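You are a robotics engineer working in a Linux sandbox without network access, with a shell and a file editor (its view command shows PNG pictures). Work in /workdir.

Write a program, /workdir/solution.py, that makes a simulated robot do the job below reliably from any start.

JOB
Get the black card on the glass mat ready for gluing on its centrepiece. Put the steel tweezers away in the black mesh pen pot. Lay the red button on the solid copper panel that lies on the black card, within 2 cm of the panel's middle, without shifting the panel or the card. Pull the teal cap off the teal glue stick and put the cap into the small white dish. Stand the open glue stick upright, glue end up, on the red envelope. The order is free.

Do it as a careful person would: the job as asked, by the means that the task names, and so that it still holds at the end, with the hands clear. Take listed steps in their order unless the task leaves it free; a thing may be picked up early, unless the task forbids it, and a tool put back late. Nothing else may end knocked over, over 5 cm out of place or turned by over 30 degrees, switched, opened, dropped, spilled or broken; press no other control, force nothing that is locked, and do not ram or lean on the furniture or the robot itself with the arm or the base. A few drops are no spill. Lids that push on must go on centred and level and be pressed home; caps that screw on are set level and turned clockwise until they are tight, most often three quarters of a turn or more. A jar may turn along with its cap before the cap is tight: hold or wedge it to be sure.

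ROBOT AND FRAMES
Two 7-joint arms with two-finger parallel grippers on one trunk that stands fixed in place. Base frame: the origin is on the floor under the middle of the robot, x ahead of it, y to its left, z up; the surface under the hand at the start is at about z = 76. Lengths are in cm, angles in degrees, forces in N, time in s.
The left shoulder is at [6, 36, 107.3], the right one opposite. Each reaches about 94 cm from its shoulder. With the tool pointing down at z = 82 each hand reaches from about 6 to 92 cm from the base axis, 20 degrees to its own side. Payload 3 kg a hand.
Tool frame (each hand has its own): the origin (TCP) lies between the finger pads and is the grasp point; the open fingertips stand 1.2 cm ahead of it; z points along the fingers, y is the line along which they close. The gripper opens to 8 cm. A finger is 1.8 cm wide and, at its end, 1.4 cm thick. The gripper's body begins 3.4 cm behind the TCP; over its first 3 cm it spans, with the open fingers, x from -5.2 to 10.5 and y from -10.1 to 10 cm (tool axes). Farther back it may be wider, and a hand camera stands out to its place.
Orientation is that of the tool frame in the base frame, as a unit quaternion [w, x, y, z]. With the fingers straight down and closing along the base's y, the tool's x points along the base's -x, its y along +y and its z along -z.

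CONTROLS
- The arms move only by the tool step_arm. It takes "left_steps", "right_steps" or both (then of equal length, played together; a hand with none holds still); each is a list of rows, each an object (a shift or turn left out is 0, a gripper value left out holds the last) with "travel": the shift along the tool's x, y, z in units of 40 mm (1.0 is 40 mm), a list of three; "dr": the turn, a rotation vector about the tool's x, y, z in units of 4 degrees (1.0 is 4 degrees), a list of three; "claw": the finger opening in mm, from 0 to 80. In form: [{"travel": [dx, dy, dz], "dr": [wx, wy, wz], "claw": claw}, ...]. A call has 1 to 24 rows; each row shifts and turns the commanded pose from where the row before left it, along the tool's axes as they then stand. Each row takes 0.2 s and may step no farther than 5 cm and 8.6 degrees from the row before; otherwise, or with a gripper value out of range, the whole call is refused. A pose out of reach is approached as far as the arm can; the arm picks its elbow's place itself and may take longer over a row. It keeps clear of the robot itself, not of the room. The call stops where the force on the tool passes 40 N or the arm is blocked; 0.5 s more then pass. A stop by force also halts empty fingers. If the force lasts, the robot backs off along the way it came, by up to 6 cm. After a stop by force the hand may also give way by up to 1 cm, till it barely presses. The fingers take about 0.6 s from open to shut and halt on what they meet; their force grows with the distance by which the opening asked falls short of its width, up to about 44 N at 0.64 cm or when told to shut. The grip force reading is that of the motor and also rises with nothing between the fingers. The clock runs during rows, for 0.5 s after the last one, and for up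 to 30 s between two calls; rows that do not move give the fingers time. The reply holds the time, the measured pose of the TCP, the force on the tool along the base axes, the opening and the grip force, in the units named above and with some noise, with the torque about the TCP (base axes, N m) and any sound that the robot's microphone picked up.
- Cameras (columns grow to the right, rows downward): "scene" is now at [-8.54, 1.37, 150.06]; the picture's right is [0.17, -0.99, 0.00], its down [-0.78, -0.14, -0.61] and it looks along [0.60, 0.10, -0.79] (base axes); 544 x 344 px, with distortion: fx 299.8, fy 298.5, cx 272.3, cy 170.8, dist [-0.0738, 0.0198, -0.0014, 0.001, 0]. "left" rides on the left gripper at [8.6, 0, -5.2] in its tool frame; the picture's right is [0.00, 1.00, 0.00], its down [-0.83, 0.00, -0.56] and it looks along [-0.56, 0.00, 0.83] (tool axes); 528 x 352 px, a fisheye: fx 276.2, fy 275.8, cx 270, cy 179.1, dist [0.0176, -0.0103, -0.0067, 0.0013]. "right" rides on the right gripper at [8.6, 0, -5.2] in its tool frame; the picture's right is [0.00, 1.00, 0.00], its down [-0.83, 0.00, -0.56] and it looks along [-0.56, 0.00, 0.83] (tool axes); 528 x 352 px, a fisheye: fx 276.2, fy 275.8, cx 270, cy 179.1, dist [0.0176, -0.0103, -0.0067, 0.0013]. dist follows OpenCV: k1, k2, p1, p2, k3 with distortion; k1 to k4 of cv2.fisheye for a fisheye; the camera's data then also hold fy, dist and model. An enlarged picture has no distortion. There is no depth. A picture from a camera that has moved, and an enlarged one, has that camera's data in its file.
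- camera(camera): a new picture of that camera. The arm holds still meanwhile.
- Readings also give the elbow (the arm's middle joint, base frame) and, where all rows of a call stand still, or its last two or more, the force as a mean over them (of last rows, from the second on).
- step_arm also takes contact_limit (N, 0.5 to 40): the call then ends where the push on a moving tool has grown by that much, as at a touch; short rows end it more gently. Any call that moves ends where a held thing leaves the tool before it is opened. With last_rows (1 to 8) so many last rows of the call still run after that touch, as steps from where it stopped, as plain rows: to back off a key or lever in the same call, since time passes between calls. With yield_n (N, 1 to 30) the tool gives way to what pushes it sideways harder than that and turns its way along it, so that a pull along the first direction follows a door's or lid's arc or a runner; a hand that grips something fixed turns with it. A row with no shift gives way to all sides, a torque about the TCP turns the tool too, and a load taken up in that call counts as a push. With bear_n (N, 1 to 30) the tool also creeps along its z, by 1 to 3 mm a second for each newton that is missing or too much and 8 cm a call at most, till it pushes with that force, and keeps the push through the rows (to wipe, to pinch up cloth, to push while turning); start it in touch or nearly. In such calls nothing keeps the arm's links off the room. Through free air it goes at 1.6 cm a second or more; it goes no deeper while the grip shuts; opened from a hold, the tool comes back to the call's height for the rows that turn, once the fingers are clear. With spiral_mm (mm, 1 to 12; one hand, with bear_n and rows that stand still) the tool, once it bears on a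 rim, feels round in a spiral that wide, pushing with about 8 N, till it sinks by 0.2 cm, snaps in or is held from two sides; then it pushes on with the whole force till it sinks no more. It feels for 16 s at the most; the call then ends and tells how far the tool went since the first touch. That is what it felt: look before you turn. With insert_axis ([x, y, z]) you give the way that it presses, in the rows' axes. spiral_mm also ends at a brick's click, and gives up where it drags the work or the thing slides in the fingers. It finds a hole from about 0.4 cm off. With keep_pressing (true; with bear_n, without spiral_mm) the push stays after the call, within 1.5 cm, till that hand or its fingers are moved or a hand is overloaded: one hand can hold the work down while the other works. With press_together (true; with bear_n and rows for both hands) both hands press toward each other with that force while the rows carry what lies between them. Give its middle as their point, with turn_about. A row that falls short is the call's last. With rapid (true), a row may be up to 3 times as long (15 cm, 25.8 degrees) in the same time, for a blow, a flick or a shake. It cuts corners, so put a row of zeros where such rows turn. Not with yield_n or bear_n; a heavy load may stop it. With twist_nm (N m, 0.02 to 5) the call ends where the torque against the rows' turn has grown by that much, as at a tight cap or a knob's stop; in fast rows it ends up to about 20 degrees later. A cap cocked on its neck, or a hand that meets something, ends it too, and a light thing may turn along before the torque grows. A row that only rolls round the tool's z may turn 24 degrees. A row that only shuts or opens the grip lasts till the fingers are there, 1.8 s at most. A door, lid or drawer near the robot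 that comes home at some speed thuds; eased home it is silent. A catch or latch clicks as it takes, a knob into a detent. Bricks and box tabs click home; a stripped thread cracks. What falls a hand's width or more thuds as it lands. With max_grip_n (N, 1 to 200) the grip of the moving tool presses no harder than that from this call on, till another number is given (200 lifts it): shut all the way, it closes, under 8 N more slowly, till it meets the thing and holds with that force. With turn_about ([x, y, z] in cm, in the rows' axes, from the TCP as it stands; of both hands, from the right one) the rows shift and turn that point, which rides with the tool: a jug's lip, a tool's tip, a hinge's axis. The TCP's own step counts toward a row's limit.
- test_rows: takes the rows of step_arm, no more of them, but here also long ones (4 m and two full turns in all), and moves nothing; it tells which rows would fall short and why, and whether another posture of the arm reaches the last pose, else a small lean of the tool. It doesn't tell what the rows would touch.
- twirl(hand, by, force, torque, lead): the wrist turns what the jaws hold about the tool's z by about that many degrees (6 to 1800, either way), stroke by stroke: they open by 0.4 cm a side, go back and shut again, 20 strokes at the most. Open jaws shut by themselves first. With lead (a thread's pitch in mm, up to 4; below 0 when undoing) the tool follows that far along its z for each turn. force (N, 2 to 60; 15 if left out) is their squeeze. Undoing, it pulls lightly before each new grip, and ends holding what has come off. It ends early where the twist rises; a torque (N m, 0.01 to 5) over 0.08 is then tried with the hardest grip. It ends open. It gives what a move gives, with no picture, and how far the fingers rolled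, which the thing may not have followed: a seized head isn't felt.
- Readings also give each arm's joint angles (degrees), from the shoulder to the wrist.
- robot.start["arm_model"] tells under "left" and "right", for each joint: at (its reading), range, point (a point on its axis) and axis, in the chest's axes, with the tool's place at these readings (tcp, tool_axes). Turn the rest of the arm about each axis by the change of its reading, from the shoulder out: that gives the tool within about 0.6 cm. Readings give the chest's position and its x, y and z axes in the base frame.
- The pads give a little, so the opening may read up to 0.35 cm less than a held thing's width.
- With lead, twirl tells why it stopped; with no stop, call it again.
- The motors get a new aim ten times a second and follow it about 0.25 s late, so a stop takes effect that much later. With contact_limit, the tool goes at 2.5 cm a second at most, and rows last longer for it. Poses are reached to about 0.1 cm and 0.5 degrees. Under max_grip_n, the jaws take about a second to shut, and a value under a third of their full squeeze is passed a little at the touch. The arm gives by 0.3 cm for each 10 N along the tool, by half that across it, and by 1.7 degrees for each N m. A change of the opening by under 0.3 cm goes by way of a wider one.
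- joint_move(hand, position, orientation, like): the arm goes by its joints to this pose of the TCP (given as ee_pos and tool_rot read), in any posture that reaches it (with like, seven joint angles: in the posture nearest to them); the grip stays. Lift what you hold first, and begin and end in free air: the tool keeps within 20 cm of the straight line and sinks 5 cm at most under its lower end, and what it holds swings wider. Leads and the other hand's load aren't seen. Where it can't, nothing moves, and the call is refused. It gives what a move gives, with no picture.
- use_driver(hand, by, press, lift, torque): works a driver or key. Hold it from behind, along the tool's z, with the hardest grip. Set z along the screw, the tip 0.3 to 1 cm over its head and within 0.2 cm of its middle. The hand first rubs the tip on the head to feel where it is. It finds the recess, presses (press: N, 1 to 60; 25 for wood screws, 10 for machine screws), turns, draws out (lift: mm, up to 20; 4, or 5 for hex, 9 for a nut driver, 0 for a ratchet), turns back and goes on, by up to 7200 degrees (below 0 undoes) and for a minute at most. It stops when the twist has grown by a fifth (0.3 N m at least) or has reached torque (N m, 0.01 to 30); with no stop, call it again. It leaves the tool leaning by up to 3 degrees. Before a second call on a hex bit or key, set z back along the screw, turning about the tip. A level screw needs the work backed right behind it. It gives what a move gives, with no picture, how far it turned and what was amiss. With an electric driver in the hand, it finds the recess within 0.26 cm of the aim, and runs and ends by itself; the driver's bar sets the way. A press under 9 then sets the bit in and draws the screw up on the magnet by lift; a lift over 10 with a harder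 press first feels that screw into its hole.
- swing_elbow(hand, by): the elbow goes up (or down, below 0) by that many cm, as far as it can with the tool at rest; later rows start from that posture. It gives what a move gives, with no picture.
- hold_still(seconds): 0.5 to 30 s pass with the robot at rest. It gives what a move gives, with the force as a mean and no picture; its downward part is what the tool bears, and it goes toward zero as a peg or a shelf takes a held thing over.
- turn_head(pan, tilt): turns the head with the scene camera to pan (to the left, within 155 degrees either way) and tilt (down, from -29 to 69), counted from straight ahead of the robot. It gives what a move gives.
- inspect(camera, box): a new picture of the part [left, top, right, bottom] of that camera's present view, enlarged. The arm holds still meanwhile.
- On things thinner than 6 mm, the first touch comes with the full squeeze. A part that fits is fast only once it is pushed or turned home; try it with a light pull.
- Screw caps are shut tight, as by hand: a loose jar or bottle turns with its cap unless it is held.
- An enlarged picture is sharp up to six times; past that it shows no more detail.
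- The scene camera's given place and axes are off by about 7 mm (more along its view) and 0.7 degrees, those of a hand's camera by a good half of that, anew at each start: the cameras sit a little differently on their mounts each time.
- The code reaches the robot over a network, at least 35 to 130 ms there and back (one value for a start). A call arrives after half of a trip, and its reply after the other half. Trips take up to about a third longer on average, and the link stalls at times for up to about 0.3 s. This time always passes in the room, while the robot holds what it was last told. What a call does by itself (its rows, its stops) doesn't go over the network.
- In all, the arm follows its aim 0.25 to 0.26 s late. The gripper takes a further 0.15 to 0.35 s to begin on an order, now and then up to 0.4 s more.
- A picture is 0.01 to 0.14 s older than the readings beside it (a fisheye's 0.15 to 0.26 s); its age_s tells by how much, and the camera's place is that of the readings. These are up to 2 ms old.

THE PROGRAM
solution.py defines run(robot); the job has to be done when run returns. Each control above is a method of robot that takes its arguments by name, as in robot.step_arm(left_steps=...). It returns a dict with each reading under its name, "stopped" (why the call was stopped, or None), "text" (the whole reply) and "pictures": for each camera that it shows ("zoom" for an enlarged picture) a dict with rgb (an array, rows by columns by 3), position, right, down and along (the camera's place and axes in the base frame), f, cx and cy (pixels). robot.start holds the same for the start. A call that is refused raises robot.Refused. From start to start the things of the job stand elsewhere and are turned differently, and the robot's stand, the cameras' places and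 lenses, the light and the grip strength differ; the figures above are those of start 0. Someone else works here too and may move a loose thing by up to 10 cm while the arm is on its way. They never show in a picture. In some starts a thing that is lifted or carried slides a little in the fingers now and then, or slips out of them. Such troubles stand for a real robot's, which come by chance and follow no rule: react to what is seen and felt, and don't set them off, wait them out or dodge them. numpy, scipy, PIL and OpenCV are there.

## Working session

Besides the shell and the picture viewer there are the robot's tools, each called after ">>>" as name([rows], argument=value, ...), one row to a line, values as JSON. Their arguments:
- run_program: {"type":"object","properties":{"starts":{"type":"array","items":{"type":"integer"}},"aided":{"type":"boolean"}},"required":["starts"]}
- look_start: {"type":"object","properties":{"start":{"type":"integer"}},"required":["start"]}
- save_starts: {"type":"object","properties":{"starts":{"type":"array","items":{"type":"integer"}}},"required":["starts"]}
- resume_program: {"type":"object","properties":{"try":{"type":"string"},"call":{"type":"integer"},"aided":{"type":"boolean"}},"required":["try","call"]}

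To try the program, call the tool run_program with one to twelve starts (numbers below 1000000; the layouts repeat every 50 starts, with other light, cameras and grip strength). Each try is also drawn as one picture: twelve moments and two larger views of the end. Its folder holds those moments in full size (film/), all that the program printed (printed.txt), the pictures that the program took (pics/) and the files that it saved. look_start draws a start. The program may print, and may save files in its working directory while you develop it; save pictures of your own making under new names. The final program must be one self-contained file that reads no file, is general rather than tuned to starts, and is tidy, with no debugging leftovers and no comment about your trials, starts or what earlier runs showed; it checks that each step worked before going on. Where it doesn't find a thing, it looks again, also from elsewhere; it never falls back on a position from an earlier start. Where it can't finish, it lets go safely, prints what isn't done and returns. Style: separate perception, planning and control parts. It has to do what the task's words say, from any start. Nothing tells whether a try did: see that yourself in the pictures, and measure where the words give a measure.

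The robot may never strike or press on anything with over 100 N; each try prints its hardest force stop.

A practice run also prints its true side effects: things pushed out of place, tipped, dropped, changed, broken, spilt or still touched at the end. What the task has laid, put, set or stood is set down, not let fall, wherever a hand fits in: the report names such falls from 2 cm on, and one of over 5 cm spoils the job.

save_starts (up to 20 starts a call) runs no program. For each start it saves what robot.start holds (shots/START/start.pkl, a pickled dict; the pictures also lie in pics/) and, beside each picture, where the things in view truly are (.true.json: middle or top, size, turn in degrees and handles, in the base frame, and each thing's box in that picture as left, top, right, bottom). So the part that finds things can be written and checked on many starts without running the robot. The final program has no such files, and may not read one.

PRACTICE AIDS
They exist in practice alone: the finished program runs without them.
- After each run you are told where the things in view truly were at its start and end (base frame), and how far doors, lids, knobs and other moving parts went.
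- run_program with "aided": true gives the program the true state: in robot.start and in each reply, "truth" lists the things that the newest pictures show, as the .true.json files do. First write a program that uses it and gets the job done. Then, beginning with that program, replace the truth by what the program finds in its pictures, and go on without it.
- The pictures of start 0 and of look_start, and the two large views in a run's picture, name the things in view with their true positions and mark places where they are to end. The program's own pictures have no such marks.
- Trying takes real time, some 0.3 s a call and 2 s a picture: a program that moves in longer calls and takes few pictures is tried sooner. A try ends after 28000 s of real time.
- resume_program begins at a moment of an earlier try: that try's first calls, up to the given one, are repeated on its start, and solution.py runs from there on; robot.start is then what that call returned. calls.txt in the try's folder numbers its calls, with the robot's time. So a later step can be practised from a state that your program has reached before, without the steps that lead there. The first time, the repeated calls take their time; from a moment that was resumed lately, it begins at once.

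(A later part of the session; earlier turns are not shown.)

```bash
cd /workdir && cat src/c_planning.py
```

```text
# ======================================================================================
# Planning
# ======================================================================================

HAND_POINTS = np.vstack([box_points(low, high, 2.0) for low, high in HAND_BOXES])
HAND_BALLS = np.array([[0, y, -7.5, 4.2] for y in (-7.5, -3.7, 0, 3.7, 7.5)]
                      + [[0, 0, -1.5, 3.2], [9, 0, -6.8, 2.0], [-4, 0, -6.5, 2.6]])
HEADROOM, HEADROOM_FROM = 131.0, 52.0  # desk lamps hang over the far part of the desk
TRAVEL_HEIGHT = 99.0
OVER_ALL = DESK + PEN_LENGTH  # higher than anything that may have been moved into the way
POINTING_DOWN = frame((0, 0, 0), -Z, -X)


class ArmModel:
    """Kinematics and bulk of one arm. Postures come in stacks of shape (n, 7)."""

    EASY = np.array([15.0, 5.0, 10.0, 120.0, 0.0, 65.0, -45.0])
    STIFFNESS = np.array([0.5, 0.6, 1.0, 0.1, 0.25, 0.4, 0.08])
    LIMIT_MARGIN, LEAST_ELBOW_BEND = 5.0, 36.0

    def __init__(self, model, chest):
        self.zero = np.array(model['at'], float)
        limits = np.array(model['range'], float)
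        self.low, self.high = limits[:, 0] + self.LIMIT_MARGIN, limits[:, 1] - self.LIMIT_MARGIN
        self.low[3] = self.LEAST_ELBOW_BEND
        self.points = np.array(model['point'], float) + chest
        self.axes = unit(model['axis'])
        self.cross = np.array([np.cross(np.eye(3), axis) for axis in self.axes])
        tool_axes = np.array(model['tool_axes'], float)
        self.tool = frame(np.array(model['tcp']) + chest, tool_axes[2], tool_axes[0])
        self.shoulder = self.points[0]
        self.sign = np.sign(self.shoulder[1])
        self.ball_links, self.ball_points, self.ball_radii = self._bulk()
        self.parked = self.solve((shift((36, 54 * self.sign, TRAVEL_HEIGHT + 1)) @ POINTING_DOWN)[None])[0][0]

    def _bulk(self):
        """Balls that cover the arm from the upper arm to the wrist, and the link of each."""
        shoulder, elbow, wrist = self.points[1], self.points[3], self.points[5]
        forearm = self.axes[4] * np.sign(self.axes[4] @ (wrist - elbow))
        inward = self.axes[5] * -np.sign(self.axes[5][1]) * self.sign
        balls = [(2, shoulder + (elbow - shoulder) * share, 7.0) for share in (0.35, 0.65)]
        balls += [(3, elbow + self.axes[3] * offset, 7.0) for offset in (-5, 5)]
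        balls += [(4, wrist - forearm * back, 6.3) for back in (34, 28, 22)]
        balls += [(4, wrist - forearm * back + inward * offset, 5.2)
                  for back, offset in ((18, 4.5), (12, 7), (6, 8), (0, 8), (0, 4))]
        balls += [(5, wrist, 5.6)]
        balls += [(6, carry(self.tool, np.array([[0, 0, z]]))[0], 4.7) for z in (-14, -17.5, -21, -24.5)]
        return tuple(np.array(column) for column in zip(*balls))

    def links(self, postures):
        angles = np.radians(postures - self.zero)[..., None, None]
        rotations = np.eye(3) + np.sin(angles) * self.cross + (1 - np.cos(angles)) * (self.cross @ self.cross)
        links = np.zeros(postures.shape + (4, 4))
        links[..., :3, :3] = rotations
        links[..., :3, 3] = self.points - (rotations @ self.points[..., None])[..., 0]
        links[..., 3, 3] = 1
        for joint in range(1, 7):
            links[:, joint] = links[:, joint - 1] @ links[:, joint]
        return links

    def poses(self, postures):
        return self.links(postures)[:, 6] @ self.tool

    def balls(self, postures):
        links = self.links(postures)[:, self.ball_links]
        return (links[..., :3, :3] @ self.ball_points[..., None])[..., 0] + links[..., :3, 3]

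    def all_balls(self, posture):
        """Arm and hand in one posture, as rows of x, y, z, radius."""
        hand = carry(self.poses(posture[None])[0], HAND_BALLS[:, :3])
        return np.c_[np.vstack([self.balls(posture[None])[0], hand]), np.r_[self.ball_radii, HAND_BALLS[:, 3]]]

    def strain(self, postures):
        """How awkward postures are: far from the easy one, or near a joint's limit."""
        room = np.minimum(postures - self.low, self.high - postures)
        return (self.STIFFNESS * ((postures - self.EASY) / 90) ** 2 + np.maximum(0, 1 - room / 15) ** 2).sum(-1)

    def converge(self, postures, goals, rounds, relax=0.0):
        """Least joint motion toward the goal poses, as the arm's own control does it.

        With relax, the spare freedom is used to ease the posture. Returns the postures and
        which of them reach their goal.
        """
        for step in range(rounds + 1):
            links = self.links(postures)
            tools = links[:, 6] @ self.tool
            swing = Rotation.from_matrix(goals[:, :3, :3] @ np.swapaxes(tools[:, :3, :3], 1, 2)).as_rotvec()
            error = np.c_[(goals[:, :3, 3] - tools[:, :3, 3]) / 100, swing]
            if step == rounds:
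                return postures, np.abs(error * [4, 4, 4, 1, 1, 1]).max(1) < 0.004
            axes = (links[..., :3, :3] @ self.axes[..., None])[..., 0]
            points = (links[..., :3, :3] @ self.points[..., None])[..., 0] + links[..., :3, 3]
            jacobian_t = np.concatenate([np.cross(axes, tools[:, None, :3, 3] - points) / 100, axes], 2)
            jacobian = np.swapaxes(jacobian_t, 1, 2)
            ease = np.zeros_like(postures)
            if relax and step < rounds - 4:
                pushed = np.maximum(0, self.low + 15 - postures) - np.maximum(0, postures - self.high + 15)
                ease = np.radians(relax * (self.STIFFNESS * (self.EASY - postures) + 3 * pushed))
            wanted = error[..., None] - jacobian @ ease[..., None]
            change = np.degrees(ease + (jacobian_t @ np.linalg.solve(jacobian @ jacobian_t + 1e-4 * np.eye(6), wanted))[..., 0])
            change *= np.minimum(1, 25 / np.maximum(np.abs(change).max(1, keepdims=True), 1e-9))
            postures = np.clip(postures + change, self.low, self.high)

    def solve(self, goals):
        """The easiest posture for each goal pose, and its strain (infinite if out of reach)."""
        seeds = np.array([[20, 15, 10, 115, roll, 60, twist] for roll in (-90, 0, 90) for twist in (-150, -45, 60)], float)
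        postures, reached = self.converge(np.tile(seeds, (len(goals), 1)), np.repeat(goals, len(seeds), 0), 32, relax=0.3)
        strain = np.where(reached, self.strain(postures), np.inf).reshape(len(goals), -1)
        best = strain.argmin(1)
        rows = np.arange(len(goals))
        return postures.reshape(len(goals), -1, 7)[rows, best], strain[rows, best]

    def follow(self, postures, paths):
        """Postures along paths of poses (n, k, 4, 4), and which paths can be followed."""
        steps, followed = [], np.ones(len(postures), bool)
        for k in range(paths.shape[1]):
            postures, reached = self.converge(postures, paths[:, k], 3)
            followed &= reached
            steps.append(postures)
        return np.stack(steps, 1), followed


def path_through(poses, counts):
    """Straight ways through poses, each cut into so many pieces; the first pose is included."""
    legs = [between(a, b, np.arange(1, n + 1) / n) for a, b, n in zip(poses, poses[1:], counts)]
    return np.concatenate([poses[0][None]] + legs)


def piece_counts(poses, length=2.0, angle=8.0):
    return [int(max(1, *np.ceil(np.divide(apart(a, b), (length, angle))))) for a, b in zip(poses, poses[1:])]


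def distance_to_vessel(points, vessel, hollow):
    """Distance from points to the pot or the dish as a solid, or to its wall alone; below 0 within."""
    radius, height = (POT_RADIUS, POT_HEIGHT) if vessel.name == 'pot' else (DISH_RADIUS, DISH_HEIGHT)
    radii, heights = level_distance(points, vessel.at), points[..., 2] - vessel.at[2]
    out, above = radii - radius, heights - height
    solid = np.hypot(np.maximum(out, 0), np.maximum(above, 0)) + np.minimum(np.maximum(out, above), 0)
    if not hollow:
        return solid
    if vessel.name == 'pot':
        return np.maximum(solid, -out - 0.5)
    return np.maximum(solid, 0.8 * (heights - DISH_FLOOR) - 0.6 * (radii - DISH_FLOOR_RADIUS))


class Room:
    """What one arm has to keep clear of. Slack is the clearance left beyond the needed margin."""

    HAND_MARGIN, FINGER_MARGIN, ARM_MARGIN = 0.7, 0.3, 2.0

    def __init__(self, things, model, gap, load=None, other=None, other_hand=True, into=None):
        """load: the held thing in the tool frame; other: the other arm's balls; into: a vessel to be entered."""
        self.model, self.things, self.other, self.into = model, things, other, into
        self.other_hand = other_hand
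        fingers = np.vstack([box_points(low, high, 1.5) for low, high in finger_boxes(gap)])
        self.tips = np.c_[fingers, np.zeros(len(fingers))]
        if load is not None:
            balls = load.balls()
            self.tips = np.vstack([self.tips, np.c_[carry(load.pose, balls[:, :3]), balls[:, 3]]])

    def distance(self, points, enter=False):
        """Distance from points to the nearest standing thing."""
        nearest = np.full(points.shape[:-1], 50.0)
        for thing in self.things:
            if thing.name in ('pot', 'dish'):
                nearest = np.minimum(nearest, distance_to_vessel(points, thing, enter and thing.name == self.into))
                for foot, top in thing.pens:
                    nearest = np.minimum(nearest, distance_to_rod(points, foot, top) - PEN_RADIUS - 0.15)
            elif thing.name in ('stick', 'cap', 'tweezers', 'button'):
                balls = thing.balls()
                ends = carry(thing.pose, balls[[0, len(balls) // 2 if thing.name == 'button' else -1], :3])
                nearest = np.minimum(nearest, distance_to_rod(points, *ends) - balls[:, 3].max() - 0.2)
        return nearest

    def hand_slack(self, poses):
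        """Slack of the hand and its load to things, and of the hand's body to the desk."""
        body, tips = carry(poses, HAND_POINTS), carry(poses, self.tips[:, :3])
        to_things = np.minimum(self.distance(body).min(-1) - self.HAND_MARGIN,
                               (self.distance(tips, enter=True) - self.tips[:, 3]).min(-1) - self.FINGER_MARGIN)
        return to_things, body[..., 2].min(-1) - MAT - 0.3

    def lowest(self, poses):
        tips = (carry(poses, self.tips[:, :3])[..., 2] - self.tips[:, 3]).min(-1)
        return np.minimum(tips, carry(poses, HAND_POINTS)[..., 2].min(-1))

    def arm_slack(self, postures):
        """Slack of the arm to things, desk, lamps, the trunk and the other arm."""
        model = self.model
        arm, radii = model.balls(postures), model.ball_radii
        hand = carry(model.poses(postures), HAND_BALLS[:, :3])
        slack = np.minimum(self.distance(arm), arm[..., 2] - MAT) - radii - self.ARM_MARGIN
        to_lamps = np.hypot(np.maximum(0, HEADROOM - arm[..., 2]), np.maximum(0, HEADROOM_FROM - arm[..., 0]))
        slack = np.minimum(slack, to_lamps - radii).min(1)
        outer = model.ball_links >= 5
        far, far_radii = np.concatenate([arm[:, outer], hand], 1), np.r_[radii[outer], HAND_BALLS[:, 3]]
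        slack = np.minimum(slack, (far[..., 0] - far_radii).min(1) - model.shoulder[0])
        for base in (model.shoulder, model.shoulder * [1, -1, 1]):
            slack = np.minimum(slack, (distance_to_rod(far, base - 35 * Z, base + 4 * Z) - far_radii).min(1) - 11.0)
        if self.other is not None:
            mine, mine_radii = np.concatenate([arm, hand], 1), np.r_[radii, HAND_BALLS[:, 3]]
            gaps = np.linalg.norm(mine[:, :, None] - self.other[:, :3], axis=-1) - mine_radii[:, None] - self.other[:, 3]
            if not self.other_hand:
                gaps[:, len(radii):, len(radii):] = 50.0
            slack = np.minimum(slack, gaps.min((1, 2)) - 1.0)
        return slack

    def slack(self, postures):
        return np.minimum(np.minimum(*self.hand_slack(self.model.poses(postures))), self.arm_slack(postures))


@dataclass
class Reach:
    """Straight ways through tool poses; the last pose is where the work is done."""
    poses: list
    cost: float = 0.0
    tag: object = None
    postures: np.ndarray = None  # along the ways, once rated


def rate(reaches, room):
    """Those reaches that the arm can do clear of everything, cheapest first."""
    if not reaches:
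        return []
    model = room.model
    counts = piece_counts(reaches[0].poses, 2.5)
    paths = np.array([path_through(reach.poses, counts) for reach in reaches])
    to_things, to_desk = (np.array(part) for part in zip(*(np.min(room.hand_slack(path), 1) for path in paths)))
    costs = np.array([reach.cost for reach in reaches]) + 0.5 * np.maximum(0, 2.5 - to_things) ** 2
    index = np.flatnonzero((to_things >= 0) & (to_desk >= 0))
    index = index[np.argsort(costs[index], kind='stable')][:240]
    if not len(index):
        return []
    ends, strain = model.solve(paths[index, -1])
    postures, followed = model.follow(ends, paths[index, ::-1])
    postures = postures[:, ::-1]
    slack = room.arm_slack(postures.reshape(-1, 7)).reshape(len(index), -1).min(1)
    costs = costs[index] + np.maximum(strain, model.strain(postures[:, 0])) + 0.1 * np.maximum(0, 3 - slack) ** 2
    good = np.flatnonzero(followed & (slack >= 0) & np.isfinite(costs))
    return [replace(reaches[index[i]], cost=costs[i], postures=postures[i]) for i in good[np.argsort(costs[good])]]


def way_is_clear(room, postures, spare, floor):
    """Whether a way keeps its distance; near its ends, as much as they have is enough."""
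    poses = room.model.poses(postures)
    to_things, to_desk = room.hand_slack(poses)
    travelled = np.r_[0, np.cumsum(np.linalg.norm(np.diff(poses[:, :3, 3], axis=0), axis=1))]
    for slack, wanted, slope in ((to_things, spare, 0.05 * spare), (to_desk, 0.0, 0.1),
                                 (room.arm_slack(postures), 0.0, 0.1), (room.lowest(poses), floor, 0.3)):
        near_start = slack[0] - 0.25 + slope * travelled
        near_end = slack[-1] - 0.25 + slope * (travelled[-1] - travelled)
        if (slack < np.minimum(wanted, np.minimum(near_start, near_end))).any():
            return False
    return True


def plan_retreat(room, posture, start):
    """The pose to go to from start to get away from the desk: up, back along the fingers, or both."""
    goals = [lifted(backed(start, back), rise) for back, rise in ((0, 7), (4, 4), (9, 1), (0, 3), (4, 0.5))]
    paths = np.array([path_through([start, goal], [6]) for goal in goals])
    postures, followed = room.model.follow(np.tile(posture, (len(goals), 1)), paths)
    slack = np.array([room.slack(way[1:]).min() for way in postures])
    return goals[np.argmax(np.where(followed, np.minimum(slack, 1.5), -50) - 0.05 * np.arange(len(goals)))]


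def plan_glide(room, posture, goal):
    """Poses to go straight through to a goal, as low as the things on the desk allow, or None."""
    start = room.model.poses(posture[None])[0]
    for rise in (0, 3, 6, 9, 13):
        level = max(start[2, 3], goal[2, 3]) + rise
        vias = [shift(Z * (level - pose[2, 3])) @ pose for pose in (start, goal)]
        for poses in ([start, goal],) * (rise == 0) + ([start] + vias + [goal],):
            postures, followed = room.model.follow(posture[None], path_through(poses, piece_counts(poses))[None])
            if followed[0] and way_is_clear(room, postures[0], 1.5, MAT + 1.5):
                return poses[1:], postures[0, -1]
    return None


def plan_swing(room, start, goal):
    """Postures to go through by the joints from one posture to another, or None."""
    model = room.model

    def height(posture):
        return model.poses(posture[None])[0, 2, 3]

    def adjusted(posture, floor, level=None, pull=0.0):
        """With the hand at that level, but over the floor, and pulled in toward the shoulder."""
        pose = model.poses(posture[None])[0]
        rise = max(floor - room.lowest(pose), 0.0 if level is None else level - pose[2, 3])
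        rise = min(rise, max(0.0 if level is None else -99.0, TRAVEL_HEIGHT + 3 - pose[2, 3]))
        inward = unit((model.shoulder - pose[:3, 3]) * [1, 1, 0])
        for extra in (0, 4, 8):
            moved, reached = model.converge(posture[None], (shift(Z * rise + inward * (pull + extra)) @ pose)[None], 8)
            if reached[0]:
                return moved[0]
        return posture

    def routes(least):
        yield [start, goal]
        for pull, floor, count in itertools.product((0, 12, -10), (least + 2, DESK + 22), (1, 3)):
            up, over = adjusted(start, floor), adjusted(goal, floor)
            vias = [adjusted(up + (over - up) * share, floor, height(up) + (height(over) - height(up)) * share, pull)
                    for share in np.arange(1, count + 1) / (count + 1)]
            yield [start, up] + vias + [over, goal]

    for spare, floor in ((2.0, OVER_ALL), (2.0, DESK + 7), (0.7, DESK + 4)):
        for route in routes(floor):
            legs = [np.linspace(a, b, int(np.abs(b - a).max() / 3) + 2) for a, b in zip(route, route[1:])]
            if way_is_clear(room, np.concatenate(legs), spare, floor):
                return [b for a, b in zip(route, route[1:]) if np.abs(b - a).max() > 0.5]
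    return None
```

```bash
cd /workdir && cat src/c2_grips.py
```

```text
# ---- Where to put the hand: candidate reaches for each step of the job ----------------

CAP_GRIP_PITCH, CAP_GRIP_HEIGHT = 45.0, 8.5
BODY_GRIP_PITCH, BODY_GRIP_HEIGHT = 20.0, 4.5
HANDLE_GRIP = 5.0  # from the tweezers' middle
PULL = 3.4
YAWS = range(0, 360, 15)
HOVER = {'button': 12.0, 'tweezers': 12.0, 'stick': 8.0, 'cap': 11.0}
OPENING = {'button': 4.2, 'tweezers': 3.4, 'stick': 5.0, 'cap': 4.6}
RELEASE = {'button': 1.8, 'tweezers': 1.0, 'stick': 1.8, 'cap': 1.0}  # by how much the fingers open to let go
WIDTH = {'button': (1.6, 2.4), 'tweezers': (0.45, 1.5), 'stick': (2.0, 2.8), 'cap': (2.0, 3.6)}


def lookouts(sign, wider):
    """Tool poses from which the hand on that side sees the desk; the wider ones look from elsewhere."""
    middle = 7 + 15 * sign
    places = [(71, middle, 0), (53, middle, 0), (36, middle, 0), (46, middle, 180)]
    if wider:
        places = [(41, middle + 6 * sign, -90 * sign), (64, middle + 6 * sign, -90 * sign), (58, middle, 180),
                  (64, middle + 6 * sign, 90 * sign), (41, middle + 6 * sign, 90 * sign)]
    return [shift((x, y, TRAVEL_HEIGHT - 2 * wider)) @ turn(Z, yaw) @ POINTING_DOWN for x, y, yaw in places]


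def side_grip(pitch, height):
    """A grip on the stick in its own frame, from -x, with the camera toward the glue end."""
    return frame(height * Z, np.cos(np.radians(pitch)) * X - np.sin(np.radians(pitch)) * Z, Z)


def flat_grip(spot, yaw, lean, roll=0.0):
    """Fingertips on a surface at spot. With lean > 0 the hand leans over toward its camera."""
    pose = turn(Z, yaw) @ POINTING_DOWN @ turn(Y, -lean) @ turn(X, roll)
    toe = np.array([np.clip(lean / 45, -0.55, 0.55), 0, FINGERTIP])
    lowest_corner = np.array([0.9 * np.sign(lean), 0, FINGERTIP])
    pose[:3, 3] = spot - pose[:3, :3] @ toe
    pose[2, 3] = spot[2] - pose[2, :3] @ lowest_corner
    return pose


def from_above(grip, cost):
    return Reach([backed(grip, 14.0), backed(grip, 3.5), grip], cost)


def bearing(direction):
    return np.degrees(np.arctan2(direction[1], direction[0]))


def button_grips(button):
    return [from_above(flat_grip(button.at, yaw, lean), abs(lean) / 10)
            for yaw in YAWS for lean in (0, 10, 18, 25, 30, -15, -30, -42)]


def tweezers_grips(tweezers):
    along, under = tweezers.pose[:3, 0], tweezers.at - Z * TWEEZERS_HEIGHT / 2
    return [from_above(flat_grip(under + along * offset, bearing(along) + about, lean, roll),
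                       abs(lean) / 20 + abs(offset) / 3 + abs(roll) / 3 + about / 90)
            for about in (0, 180) for lean in (0, 8, 14, 20, 26, 31, -10, -20, -30)
            for offset in (0, -1.2) for roll in (0, -5, 5)]


def standing_grips(thing):
    """On the upright cap from above, on the capped stick by its cap, on the open stick by its body."""
    if thing.name == 'cap':
        return [from_above(shift(thing.at + 0.7 * Z) @ turn(Z, yaw) @ POINTING_DOWN @ turn(Y, lean), abs(lean - 25) / 30)
                for yaw in YAWS for lean in (0, 25, 45)]
    grip = side_grip(CAP_GRIP_PITCH, CAP_GRIP_HEIGHT) if thing.capped else side_grip(BODY_GRIP_PITCH + 4, BODY_GRIP_HEIGHT)
    return [Reach([lifted(backed(pose, 7), 4), backed(pose, 4.2), pose])
            for yaw in YAWS for pose in [shift(thing.at) @ turn(Z, yaw) @ grip]]


def lying_grips(thing):
    """On the lying stick or cap. A grip in which it cannot be stood up only serves to lay it somewhere better."""
    axis, reaches = thing.pose[:3, 2], []
    places = [(along, 0.5) for along in (BODY_GRIP_HEIGHT, 5.3, 3.7, 2.3, 1.0, 7.5)]
    if thing.name == 'cap':
        places = [(along, over) for over in (0.5, 1.05) for along in (0.45, 0.1)]
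    for (rank, (along, over)), way, lean in itertools.product(enumerate(places), (1, -1), (30, 22, 0, -22, -45)):
        grip = frame(thing.at + along * axis + over * Z, -Z, way * axis) @ turn(Y, -lean)
        stands = can_stand(replace(thing, pose=inverse(grip) @ thing.pose))
        reaches.append(from_above(grip, 0.4 * rank + abs(lean - 22) / 40 + 6 * (not stands)))
    if thing.name == 'cap':
        reaches += [from_above(frame(thing.at + 0.5 * Z, -Z, way * np.cross(axis, Z)) @ turn(Y, -lean), 8.0)
                    for way in (1, -1) for lean in (22, 0, -22)]
    return reaches


def over_ledge(grip, opening, thing, mat):
    """How far the open fingertips would stand out over the desk's edge, or onto the mat from beside it."""
    toes = carry(grip, np.array([(x, side * (opening / 2 + 1.4), FINGERTIP) for x in (-0.9, 0.9) for side in (-1, 1)]))
    within = (np.divide(MAT_SIZE, 2) - np.abs(carry(inverse(mat.pose), np.vstack([thing.at, toes]))[:, :2])).min(1)
    onto_mat = within[1:].max() + 0.5 if within[0] < 0 else 0.0
    return max(0.0, onto_mat, mat.at[0] - DESK_EDGE - toes[:, 0].min()) * (toes[:, 2].min() < MAT + 0.5)


def grips_on(thing, opening, mat):
    """Ways to pick a thing up, as reaches through a far look, a near look and the grip."""
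    make = {'button': button_grips, 'tweezers': tweezers_grips}.get(thing.name, standing_grips if thing.upright else lying_grips)
    return [replace(reach, cost=reach.cost + 3 * over_ledge(reach.poses[-1], opening, thing, mat)) for reach in make(thing)]


def can_stand(load):
    """Whether a held thing can be put right side up in the grip that the hand has on it."""
    hand = inverse(load.pose)
    if load.name == 'stick':
        return hand[2, 2] < -0.25 and hand[2, 0] > 0 and hand[2, 3] > 3.5
    return load.name != 'cap' or hand[2, 2] < -0.45


def rests(load, lying_too):
    """How a held thing may be set down, as (its pose over a spot at the origin, cost).

    The cap may be let go a little tilted, since it rights itself.
    """
    if load.name in ('button', 'tweezers'):
        return [(shift(Z * TWEEZERS_HEIGHT / 2 * (load.name == 'tweezers')), 0.0)]
    outward = inverse(load.pose)[:3, 2] * [-1, -1, 0] + 1e-6 * X  # from the thing's axis toward the hand
    turns = []
    if can_stand(load):
        turns += [(turn(unit(np.cross(outward, Z)), tilt), tilt / 5) for tilt in ((0, 8, 16) if load.name == 'cap' else (0,))]
    if lying_too:
        turns += [(inverse(frame((0, 0, 0), outward, Z)), 5.0)]
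    below, options = CAP_LENGTH / 2 * (load.name == 'cap'), []
    for rest, cost in turns:
        height = below * abs(rest[2, 2]) + CAP_RADIUS * np.hypot(rest[2, 0], rest[2, 1])
        middle = carry(rest, load.balls()[:, :3]).mean(0) * [1, 1, 0]
        options.append((shift(height * Z - middle) @ rest, cost))
    return options


def set_downs(load, spots, lying_too=False):
    """Ways to set the held thing on one of the spots, given as (point on the surface, cost)."""
    reaches = []
    for (spot, cost), (rest, rest_cost), yaw in itertools.product(spots, rests(load, lying_too), YAWS):
        tool = shift(spot) @ turn(Z, yaw) @ rest @ inverse(load.pose)
        look = lifted(tool, HOVER[load.name])
        if load.name == 'stick' and rest[2, 2] > 0.8:
            look = shift(-7 * unit(tool[:3, 2] * [1, 1, 0])) @ look
        reaches.append(Reach([look, lifted(tool, 2.0), tool], cost + rest_cost))
    return reaches


def spots_on(place):
    """Where to set a thing down on the panel, the dish or the envelope, as (point, cost)."""
    if place.name != 'envelope':
        return [(place.at + Z * DISH_FLOOR * (place.name == 'dish'), 0.0)]
    return [(carry(place.pose, np.array([[u, v, 0]]))[0], np.hypot(u, v) / 4)
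            for u, v in itertools.product((0, -2.5, 2.5, -4.5, 4.5), (0, -2.2, 2.2))]


def free_spots(things):
    """Bare places on the near part of the desk, as (point, cost)."""
    x, y, _ = things['mat'].at
    spots = np.array([[x - DESK_EDGE + inward, y + across, DESK] for inward in (12, 16, 20) for across in range(-32, 33, 4)])
    free = np.full(len(spots), 12.0)
    for thing in things.values():
        radius = {'envelope': 8, 'dish': 8, 'pot': 8}.get(thing.name, 4)
        free = np.minimum(free, level_distance(spots, thing.at) - radius)
    costs = (12 - free) / 4 + np.abs(spots[:, 1]) / 30
    return [(spots[i], costs[i]) for i in np.argsort(costs)[:8]]


def ways_aside(load, things, rooms):
    """Ways to set the load on a bare place. A round thing is laid so that an arm in one of the rooms can stand it up."""
    reaches = set_downs(load, free_spots(things), lying_too=True)
    laid = {i: replace(load, pose=reach.poses[-1] @ load.pose) for i, reach in enumerate(reaches)}
    regrips = [replace(min(lying_grips(thing), key=lambda grip: grip.cost), tag=i) for i, thing in laid.items() if not thing.upright]
    costs = {i: 10.0 * (not thing.upright) for i, thing in laid.items()}
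    for regrip in (regrip for room in rooms for regrip in rate(regrips, room)):
        costs[regrip.tag] = min(costs[regrip.tag], regrip.cost)
    return [replace(reach, cost=reach.cost + costs[i]) for i, reach in enumerate(reaches)]


def ways_into_pot(load, pot):
    """Ways to lower the tweezers point first onto the pot's floor, well clear of pens and wall."""
    spots = np.array([pot.at + radius * heading(angle) for radius in (0.6, 1.3, 1.9, 2.4) for angle in YAWS])
    lines = spots[:, None] + Z * np.arange(0.5, 13.5, 0.5)[:, None]
    free = POT_FOOT_RADIUS - 0.1 - level_distance(spots, pot.at)
    for foot, top in pot.pens:
        free = np.minimum(free, distance_to_rod(lines, foot, top).min(1) - PEN_RADIUS)
    chosen = []
    for i in np.argsort(-free):
        if len(chosen) < 4 and all(level_distance(spots[i], spots[j]) > 1.5 for j in chosen):
            chosen.append(i)
    reaches = []
    for i, yaw in itertools.product(chosen, YAWS):
        hanging = frame(spots[i] + Z * (POT_FLOOR + TWEEZERS_LENGTH / 2), heading(yaw), Z)
        tool = hanging @ inverse(load.pose)
        reaches.append(Reach([lifted(tool, 14.0), lifted(tool, 1.6), tool], 5 * (free.max() - free[i])))
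    return reaches


def ways_to_place(load, place):
    return ways_into_pot(load, place) if place.name == 'pot' else set_downs(load, spots_on(place))


def hands_clearance(a, b):
    """Distance between two hands' bodies at these poses."""
    points = carry(inverse(a) @ b, HAND_POINTS)
    return min(np.linalg.norm(np.maximum(0, np.maximum(low - points, points - high)), axis=1).min() for low, high in HAND_BOXES)


def last_grip(name):
    """The grip, in the thing's frame, in which the stick or the tweezers go to their place."""
    return side_grip(BODY_GRIP_PITCH, BODY_GRIP_HEIGHT) if name == 'stick' else frame(HANDLE_GRIP * X, -X, Z)


def second_grips(load):
    """For the other hand: (grip in the held thing's frame, cost), clear of the hand that holds it."""
    holder = inverse(load.pose)
    if load.name == 'stick':
        facing = bearing(holder[:3, 2]) + 180
        return [(turn(Z, facing) @ last_grip('stick'), 0.0)]
    grips = [(last_grip('tweezers') @ turn(Z, roll) @ turn(Y, pitch), abs(pitch) / 10 + roll / 600)
             for roll in (0, 180) for pitch in (0, -15, 15)]
    clear = [(grip, cost) for grip, cost in grips if min(hands_clearance(holder, backed(grip, back)) for back in (0, 2, 4, 6)) > 1.0]
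    return sorted(clear, key=lambda option: option[1])[:2]


def meetings(load, toward, things):
    """Ways for two hands to meet on a held thing: (holder's reach, other hand's reach).

    toward is the side (+1 left, -1 right) from which the other hand comes. The holder's
    reach is the way by which it will leave, backward.
    """
    holder = inverse(load.pose)
    goal = things['envelope' if load.name == 'stick' else 'pot'].at
    grips, pairs = second_grips(load), []
    for x, y, rise, yaw in itertools.product((36, 44, 52), (-10, 0, 10, 20), (3, 9, 15), (0, -25, 25, -50, 50)):
        spot = np.array([x, y, MAT + rise])
        if level_distance(spot, things['panel'].at) < 13:
            continue
        cost = rise / 12 + abs(yaw) / 100 + level_distance(spot, goal) / 60
        if load.name == 'stick':
            facing = bearing(holder[:3, 2])
            places = [shift(spot) @ turn(Z, 90 * toward + yaw - facing)]
        else:
            places = [shift(spot + 6 * Z) @ turn(Z, 90 * toward + yaw) @ turn(Y, -slope) for slope in (30, 50)]
        for place, (grip, grip_cost) in itertools.product(places, grips):
            first, second = place @ holder, place @ grip
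            leave = lifted(first, PULL) if load.name == 'stick' else backed(first, 3.0)
            pairs.append((Reach([backed(leave, 6), leave, first], cost, len(pairs)),
                          Reach([backed(second, 7), backed(second, 3.5), second], cost + grip_cost, len(pairs))))
    return pairs
```

```bash
cd /workdir && cat src/e_job.py
```

```text
# ======================================================================================
# The job
# ======================================================================================

GOALS = {'button': 'the button on the middle of the copper panel',
         'tweezers': 'the tweezers in the pen pot',
         'stick': 'the open glue stick upright on the envelope',
         'cap': 'the cap in the dish'}
PLACES = {'button': 'panel', 'tweezers': 'pot', 'stick': 'envelope', 'cap': 'dish'}
MOST_PICKS = 7  # tries to pick one thing up
PATIENCE = 4    # setbacks in a row before a load is put aside


def say(text):
    print(text)


def has_moved(before, now):
    turned = apart(before.pose, now.pose)[1] if now.lying else 0.0
    pens = max((np.abs(np.subtract(a, b)).max() for a, b in zip(before.pens, now.pens)), default=0.0)
    return level_distance(before.at, now.at) > 1.0 or turned > (20.0 if now.name == 'cap' else 8.0) or pens > 1.5


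def is_done(name, things):
    thing, place = things.get(name), things.get(PLACES[name])
    if thing is None or place is None:
        return False
    if name == 'stick':
        offset = np.abs(carry(inverse(place.pose), thing.at[None])[0, :2])
        return thing.upright and not thing.capped and (offset < np.array(ENVELOPE_SIZE) / 2 - STICK_RADIUS).all()
    return level_distance(thing.at, place.at) < {'button': 1.5, 'tweezers': POT_RADIUS, 'cap': DISH_RADIUS - CAP_RADIUS}[name]


class Job:
    def __init__(self, robot):
        self.robot = robot
        readings = dict(robot.start)
        self.left, self.right = self.arms = [Arm(robot, side, readings) for side in ('left', 'right')]
        self.eyes = Eyes(robot, self.arms)
        self.things = {}
        self.fallen = set()  # what has slipped and not been set down since
        self.setbacks = 0  # in a row
        self.chance = np.random.default_rng(0)

    # ---- Getting an arm somewhere ----------------------------------------------------

    def other(self, arm):
        return self.left if arm is self.right else self.right

    def room(self, arm, gap=None, skip=None, into=None, mate=None, close_by=False):
        """mate: a posture of the other arm, if not its present one; close_by: the hands work together."""
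        things = [thing for name, thing in self.things.items() if name != skip]
        other = self.other(arm)
        balls = other.model.all_balls(other.posture if mate is None else mate)
        return Room(things, arm.model, gap or arm.gap, arm.load, balls, not close_by, into)

    def room_alone(self, arm, **options):
        return self.room(arm, mate=self.other(arm).model.parked, **options)

    def travel(self, arm, posture):
        """To a posture by the joints, or else straight to its pose. Returns whether there was a way."""
        route = plan_swing(self.room(arm), arm.posture, posture)
        if route is not None and all(arm.swing(via) for via in route):
            return True
        glide = plan_glide(self.room(arm), arm.posture, arm.model.poses(posture[None])[0])
        if glide is None or np.abs(glide[1] - posture).max() > 45:
            return False
        arm.move(*glide[0])
        return True

    def swing(self, arm, posture):
        """Travels to a posture; the other arm makes way if need be."""
        mate = self.other(arm)
        if not (self.travel(arm, posture) or self.travel(mate, mate.model.parked) and self.travel(arm, posture)):
            raise Setback(f'no clear way for the {arm.side} arm')

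    def park(self, arm):
        """To its own side, where it is in no way and hides nothing."""
        if np.abs(arm.model.parked - arm.posture).max() > 8:
            self.swing(arm, arm.model.parked)

    def can_follow(self, room, posture, poses, tolerance=0.0):
        postures, followed = room.model.follow(posture[None], path_through(poses, piece_counts(poses))[None])
        return followed[0] and room.slack(postures[0]).min() >= -tolerance

    def go_to(self, arm, poses, postures, room):
        """To the first of the poses, in a posture from which the rest can be followed."""
        mate = self.other(arm)
        if mate.load is None or self.room(arm).arm_slack(postures).min() < min(1.0, room.arm_slack(postures).min()):
            self.park(mate)
        if arm.load is not None or np.abs(postures[0] - arm.posture).max() < 25:
            glide = plan_glide(self.room(arm), arm.posture, poses[0])
            if (glide and arm.model.strain(glide[1]) < arm.model.strain(postures[0]) + 1.0
                    and self.can_follow(room, glide[1], poses)):
                arm.move(*glide[0])
                return
        self.swing(arm, postures[0])
        if apart(arm.aim, poses[0])[0] > 0.3:
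            arm.move(poses[0])

    def vary(self):
        """A cost by chance, so that what has failed is tried in another way."""
        return self.chance.uniform(0, 0.4 * self.setbacks)

    def choose(self, arms, reaches, **room_options):
        """The best arm and reach, with the room that was assumed. arms gives each arm's extra cost."""
        options = []
        for arm, extra in arms.items():
            room = self.room_alone(arm, **room_options)
            rated = rate(reaches, room)[:40]
            if rated:
                in_the_way = self.room(arm).arm_slack(np.array([reach.postures[0] for reach in rated])) < 0
                for reach, crossed in zip(rated, in_the_way):
                    travel = np.abs(reach.postures[0] - arm.posture).max() / 300 + 0.5 * crossed
                    options.append((reach.cost + travel + extra + self.vary(), arm, reach, room))
        if not options:
            raise Setback('no way to reach it clear of other things')
        return min(options, key=lambda option: option[0])[1:]

    def retreat(self, arm, start):
        arm.move(start, plan_retreat(self.room(arm), arm.posture, start), step=1.5)

    def back_off(self, arm, opening):
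        """Lets go and takes the hand away without touching what it held."""
        arm.open(opening)
        self.retreat(arm, backed(arm.aim, 5.0))

    # ---- Looking ---------------------------------------------------------------------

    def tour(self, arms, wider):
        """Pictures of the desk from the lookouts."""
        for arm in self.arms:
            if arm.aim[2, 3] > TRAVEL_HEIGHT + 10:
                arm.move(lifted(arm.aim, TRAVEL_HEIGHT - arm.aim[2, 3]))  # out from between the lamps
        views = []
        for arm in arms:
            self.park(self.other(arm))
            if arm.load is None:
                arm.open(8.0)
            for posture, strain in zip(*arm.model.solve(np.array(lookouts(arm.model.sign, wider)))):
                if np.isfinite(strain) and self.room(arm).slack(posture[None])[0] > 0:
                    self.swing(arm, posture)
                    views.append(self.eyes.take(arm))
        return views

    def survey(self):
        """Finds everything anew; for what is missing it looks from elsewhere too."""
        arms = [arm for arm in self.arms if arm.load is None] or self.arms
        held = {arm.load.name for arm in self.arms if arm.load}
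        views = []
        for effort in ('usual', 'wider', 'guess'):
            if effort != 'guess':
                views += self.tour(arms, effort == 'wider')
            found = self.eyes.survey(views, self.things, held, effort == 'guess') if self.eyes.calibrate(views) else {}
            missing = (set(GOALS) | set(PLACES.values())) - set(found) - held
            stick = found.get('stick') or next((arm.load for arm in self.arms if arm.load and arm.load.name == 'stick'), None)
            if stick is None or stick.capped:
                missing.discard('cap')
            self.things.update(found)
            if not missing:
                break
        for name in missing:
            say(f'the {name} is nowhere to be seen')
            self.things.pop(name, None)

    def look_again(self, arm, name):
        """Updates the named thing and what stands near it; returns whether it was seen."""
        seen = self.eyes.close_look(arm, name, self.things)
        self.things.update(seen)
        return name in seen

    def home_in(self, name, arms, make_reaches, prepare=None, **room_options):
        """Goes along a reach up to its last but one pose, looking at the named thing on the way.

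        The reach follows small corrections; where the thing has been moved, it is planned anew.
        Returns the arm and the last pose.
        """
        for attempt in range(5):
            if name not in self.things:
                raise LostSight(f'the {name} has not been found')
            arm, reach, room = self.choose(arms, make_reaches(self.things[name]), **room_options)
            poses, planned, load = reach.poses, self.things[name], arm.load
            if prepare:
                prepare(arm)
            self.go_to(arm, poses, reach.postures, room)
            for stage in range(len(poses) - 1):
                seen = self.look_again(arm, name)
                if not seen and stage == 0:
                    raise LostSight(f'the {name} is not in sight')
                doubtful = not seen and attempt < 2  # the fingers may hide it from near by, if it is there each time from afar
                now = self.things[name]
                change = now.pose @ inverse(planned.pose) if now.lying else shift(now.at - planned.at)
                slide = load.pose @ inverse(arm.load.pose) if load else np.eye(4)
                ahead = [arm.aim] + [change @ pose @ slide for pose in poses[stage + 1:]]
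                clear = self.can_follow(self.room(arm, **room_options), arm.posture, ahead, 0.3)
                if doubtful or has_moved(planned, now) or not clear:
                    say(f'things have changed on the way to the {name}; planning anew')
                    if stage:
                        arm.move(came_from)
                    break
                if len(ahead) == 2:
                    return arm, ahead[-1]
                came_from = arm.aim
                if arm.creep(ahead[1], limit=5.0):
                    arm.move(came_from)
                    raise Setback(f'touched something on the way to the {name}')
        raise Setback(f'could not get lined up with the {name}')

    # ---- Picking up and setting down -------------------------------------------------

    def trouble_ahead(self, arm, thing):
        """The cost of putting the stick or the tweezers in their place, if this arm picks them up."""
        name, place = thing.name, self.things[PLACES[thing.name]]
        if name not in ('stick', 'tweezers'):
            return 0.0
        last = self.other(arm) if name == 'tweezers' or thing.capped and thing.upright else arm
        room = self.room_alone(last, gap=WIDTH[name][1], skip=name, into=place.name)
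        rated = rate(ways_to_place(Thing(name, inverse(last_grip(name))), place), room)
        return rated[0].cost if rated else 10.0

    def pick(self, name):
        arms = {arm: self.trouble_ahead(arm, self.things[name]) for arm in self.arms}
        opening, mat = OPENING[name], self.things['mat']
        grips = grips_on(self.things[name], opening, mat)
        if not any(rate(grips, self.room_alone(arm, gap=opening, skip=name, into='dish')) for arm in self.arms):
            opening -= 0.9  # it lies in a tight place
        arm, grip = self.home_in(name, arms, lambda thing: grips_on(thing, opening, mat), lambda arm: arm.open(opening),
                                 gap=opening, skip=name, into='dish')
        thing = self.things[name]
        if name in ('button', 'tweezers'):
            in_place = not arm.creep(lifted(grip, 0.8)) and arm.feel_down(1.6) and arm.pose[2, 3] < grip[2, 3] + 0.7
            thing = replace(thing, pose=lifted(thing.pose, arm.pose[2, 3] - grip[2, 3]))
        else:
            in_place = not arm.creep(grip)
        if not (in_place and arm.grip(thing, *WIDTH[name])):
            self.back_off(arm, opening)
            raise Setback(f'missed the {name}')
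        del self.things[name]
        self.retreat(arm, lifted(arm.aim, 0.6))
        say(f'holding the {name}')

    def set_down(self, arm, pose, above=1.9, below=1.5):
        """Lowers the load until it rests, near the expected pose, and lets go."""
        name = arm.load.name
        touched = arm.creep(lifted(pose, 0.9), limit=2.5, step=0.25) or arm.feel_down(0.9 + below)
        if not touched or arm.pose[2, 3] - pose[2, 3] > above:
            arm.move(lifted(arm.aim, 14.0 if name == 'tweezers' else 3.0), step=1.5)
            raise Setback(f'the {name} did not come to rest at the right height')
        if name == 'button':
            arm.move(lifted(arm.aim, 0.2))  # so that the opening fingers do not drag the panel
        self.things[name] = arm.held()
        self.fallen.discard(name)
        self.back_off(arm, arm.width + RELEASE[name])
        if not self.look_again(arm, name):
            raise LostSight(f'the {name} is not where it was set down')
        say(f'set the {name} down')

    def put_in_place(self, arm):
        name = PLACES[arm.load.name]
        _, pose = self.home_in(name, {arm: 0.0}, lambda place: ways_to_place(arm.load, place),
                               gap=arm.width + RELEASE[arm.load.name], into=name)
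        self.set_down(arm, pose)

    def put_aside(self, arm):
        """Sets the load down on a bare part of the desk."""
        rooms = [Room(self.things.values(), hand.model, OPENING[arm.load.name]) for hand in self.arms]
        _, reach, room = self.choose({arm: 0.0}, ways_aside(arm.load, self.things, rooms))
        self.go_to(arm, reach.poses, reach.postures, room)
        arm.creep(reach.poses[1])
        self.set_down(arm, reach.poses[2])

    # ---- Work for two hands ----------------------------------------------------------

    def meet(self, holder):
        """Brings the other hand to grip what the holder has. Returns that hand."""
        taker, name = self.other(holder), holder.load.name
        pairs = meetings(holder.load, taker.model.sign, self.things)
        holder_room = self.room_alone(holder)
        firsts = {reach.tag: reach for reach in rate([pair[0] for pair in pairs], holder_room)}
        seconds = rate([pair[1] for pair in pairs if pair[1].tag in firsts], self.room_alone(taker, gap=OPENING[name]))
        for second in sorted(seconds, key=lambda reach: reach.cost + firsts[reach.tag].cost + self.vary()):
            first = firsts[second.tag]
            if self.room(taker, mate=first.postures[-1], close_by=True).arm_slack(second.postures).min() >= 0:
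                break
        else:
            raise Setback('no room for the hands to meet')
        self.go_to(holder, first.poses[::-1], first.postures[::-1], holder_room)
        taker.open(OPENING[name])
        far = backed(second.poses[0], 6)
        if not self.travel(taker, taker.model.converge(second.postures[:1], far[None], 6)[0][0]):
            raise Setback(f'no clear way for the {taker.side} arm')
        in_thing = inverse(first.poses[-1] @ holder.load.pose) @ second.poses[-1]
        taker.move(second.poses[0])
        holder.load = self.eyes.look_at_load(holder, taker)
        grip = holder.pose @ holder.load.pose @ in_thing
        if taker.creep(backed(grip, 4.0)) or taker.creep(grip) or not taker.grip(holder.held(), *WIDTH[name]):
            taker.open(OPENING[name])
            taker.move(backed(taker.aim, 12.0), step=1.5)
            raise Setback(f'the {taker.side} hand did not get hold of the {name}')
        return taker

    def hand_over_tweezers(self, holder):
        self.meet(holder)
        holder.open(3.0)
        holder.move(backed(holder.aim, 9.0), step=1.5)

    def pull_cap(self, holder):
        """The other hand takes the stick's body, and the holder draws the cap off."""
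        taker = self.meet(holder)
        stick, whole = taker.held(), holder.load
        cap = Thing('cap', inverse(holder.pose) @ stick.pose @ shift((STICK_SHOULDER + CAP_LENGTH / 2) * Z))
        holder.load, holder.heard, axis = None, '', stick.pose[:3, 2]
        try:
            holder.move(shift(1.0 * axis) @ holder.aim, step=0.2)
            holder.move(shift((PULL - 1.0) * axis) @ holder.aim, step=0.6)
        except Setback:
            if 'pop' not in holder.heard:
                holder.open(OPENING['stick'])
                holder.move(backed(holder.aim, 9.0), step=1.5)
                raise
        holder.move(backed(holder.aim, 6.0), step=1.5)
        parted = 'pop' in holder.heard or holder.gripping and taker.gripping
        holder.load, taker.load.capped = cap if parted else whole, not parted
        holder.check_load()
        taker.check_load()
        say('pulled the cap off')

    # ---- The whole -------------------------------------------------------------------

    def carry_on(self, arm):
        """The next step for what this hand holds."""
        load = arm.load
        if self.setbacks >= PATIENCE or not can_stand(load):
            self.put_aside(arm)
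        elif load.name == 'tweezers' and load.pose[2, 0] > -0.8:
            self.hand_over_tweezers(arm)
        elif load.capped and inverse(load.pose)[2, 3] > STICK_SHOULDER:
            self.pull_cap(arm)
        else:
            self.put_in_place(arm)

    def wants_work(self, name):
        """Whether a thing has yet to be put in its place; what fell there by chance is set down properly."""
        if name not in self.things or PLACES[name] not in self.things:
            return False
        return not is_done(name, self.things) or name in self.fallen or self.things[name].lying

    def note_slip(self, thing):
        """Tweezers that hung over the pot's mouth are in the pot, unless they are seen elsewhere."""
        pot = self.things.get('pot')
        if thing.name == 'tweezers' and not thing.lying and pot and level_distance(thing.at, pot.at) < POT_RADIUS:
            self.things['tweezers'] = replace(thing, pose=lifted(thing.pose, pot.at[2] + TWEEZERS_LENGTH / 2 - thing.at[2]))
        elif thing.name != 'tweezers':
            self.fallen.add(thing.name)

    def let_go(self, arm):
        """The last resort: lowers the load where it is until it rests, and opens the hand."""
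        arm.creep(lifted(arm.aim, DESK - arm.aim[2, 3]), limit=2.5)
        self.back_off(arm, arm.width + RELEASE[arm.load.name])

    def finish(self):
        """Empties the hands, takes them out of the way and tells how the job stands."""
        for step in (self.put_aside, self.let_go, self.park):
            for arm in self.arms:
                if arm.load or step == self.park:
                    try:
                        step(arm)
                    except Setback as setback:
                        say(f'setback: {setback}')
        for name, goal in GOALS.items():
            say(f'{"done" if is_done(name, self.things) else "NOT done"}: {goal}')

    def work(self):
        picks = dict.fromkeys(GOALS, 0)
        stale, checked = True, False
        while self.setbacks < 2 * PATIENCE:
            holding = [arm for arm in self.arms if arm.load]
            todo = [name for name in GOALS if self.wants_work(name) and picks[name] < MOST_PICKS]
            try:
                for arm in holding:
                    arm.check_load()
                if stale:
                    stale, checked = False, True
                    self.survey()
                    continue
                elif holding:
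                    checked = False
                    self.carry_on(max(holding, key=lambda arm: arm.load.name == 'stick'))
                elif todo:
                    self.setbacks = picks[todo[0]]
                    picks[todo[0]] += 1
                    checked = False
                    self.pick(todo[0])
                elif not checked:
                    stale = True
                else:
                    break
                self.setbacks = 0
            except Setback as setback:
                say(f'setback: {setback}')
                self.setbacks += 1
                stale = isinstance(setback, LostSight)
                if isinstance(setback, Slip):
                    self.note_slip(setback.thing)


def run(robot):
    job = Job(robot)
    job.work()
    job.finish()
```

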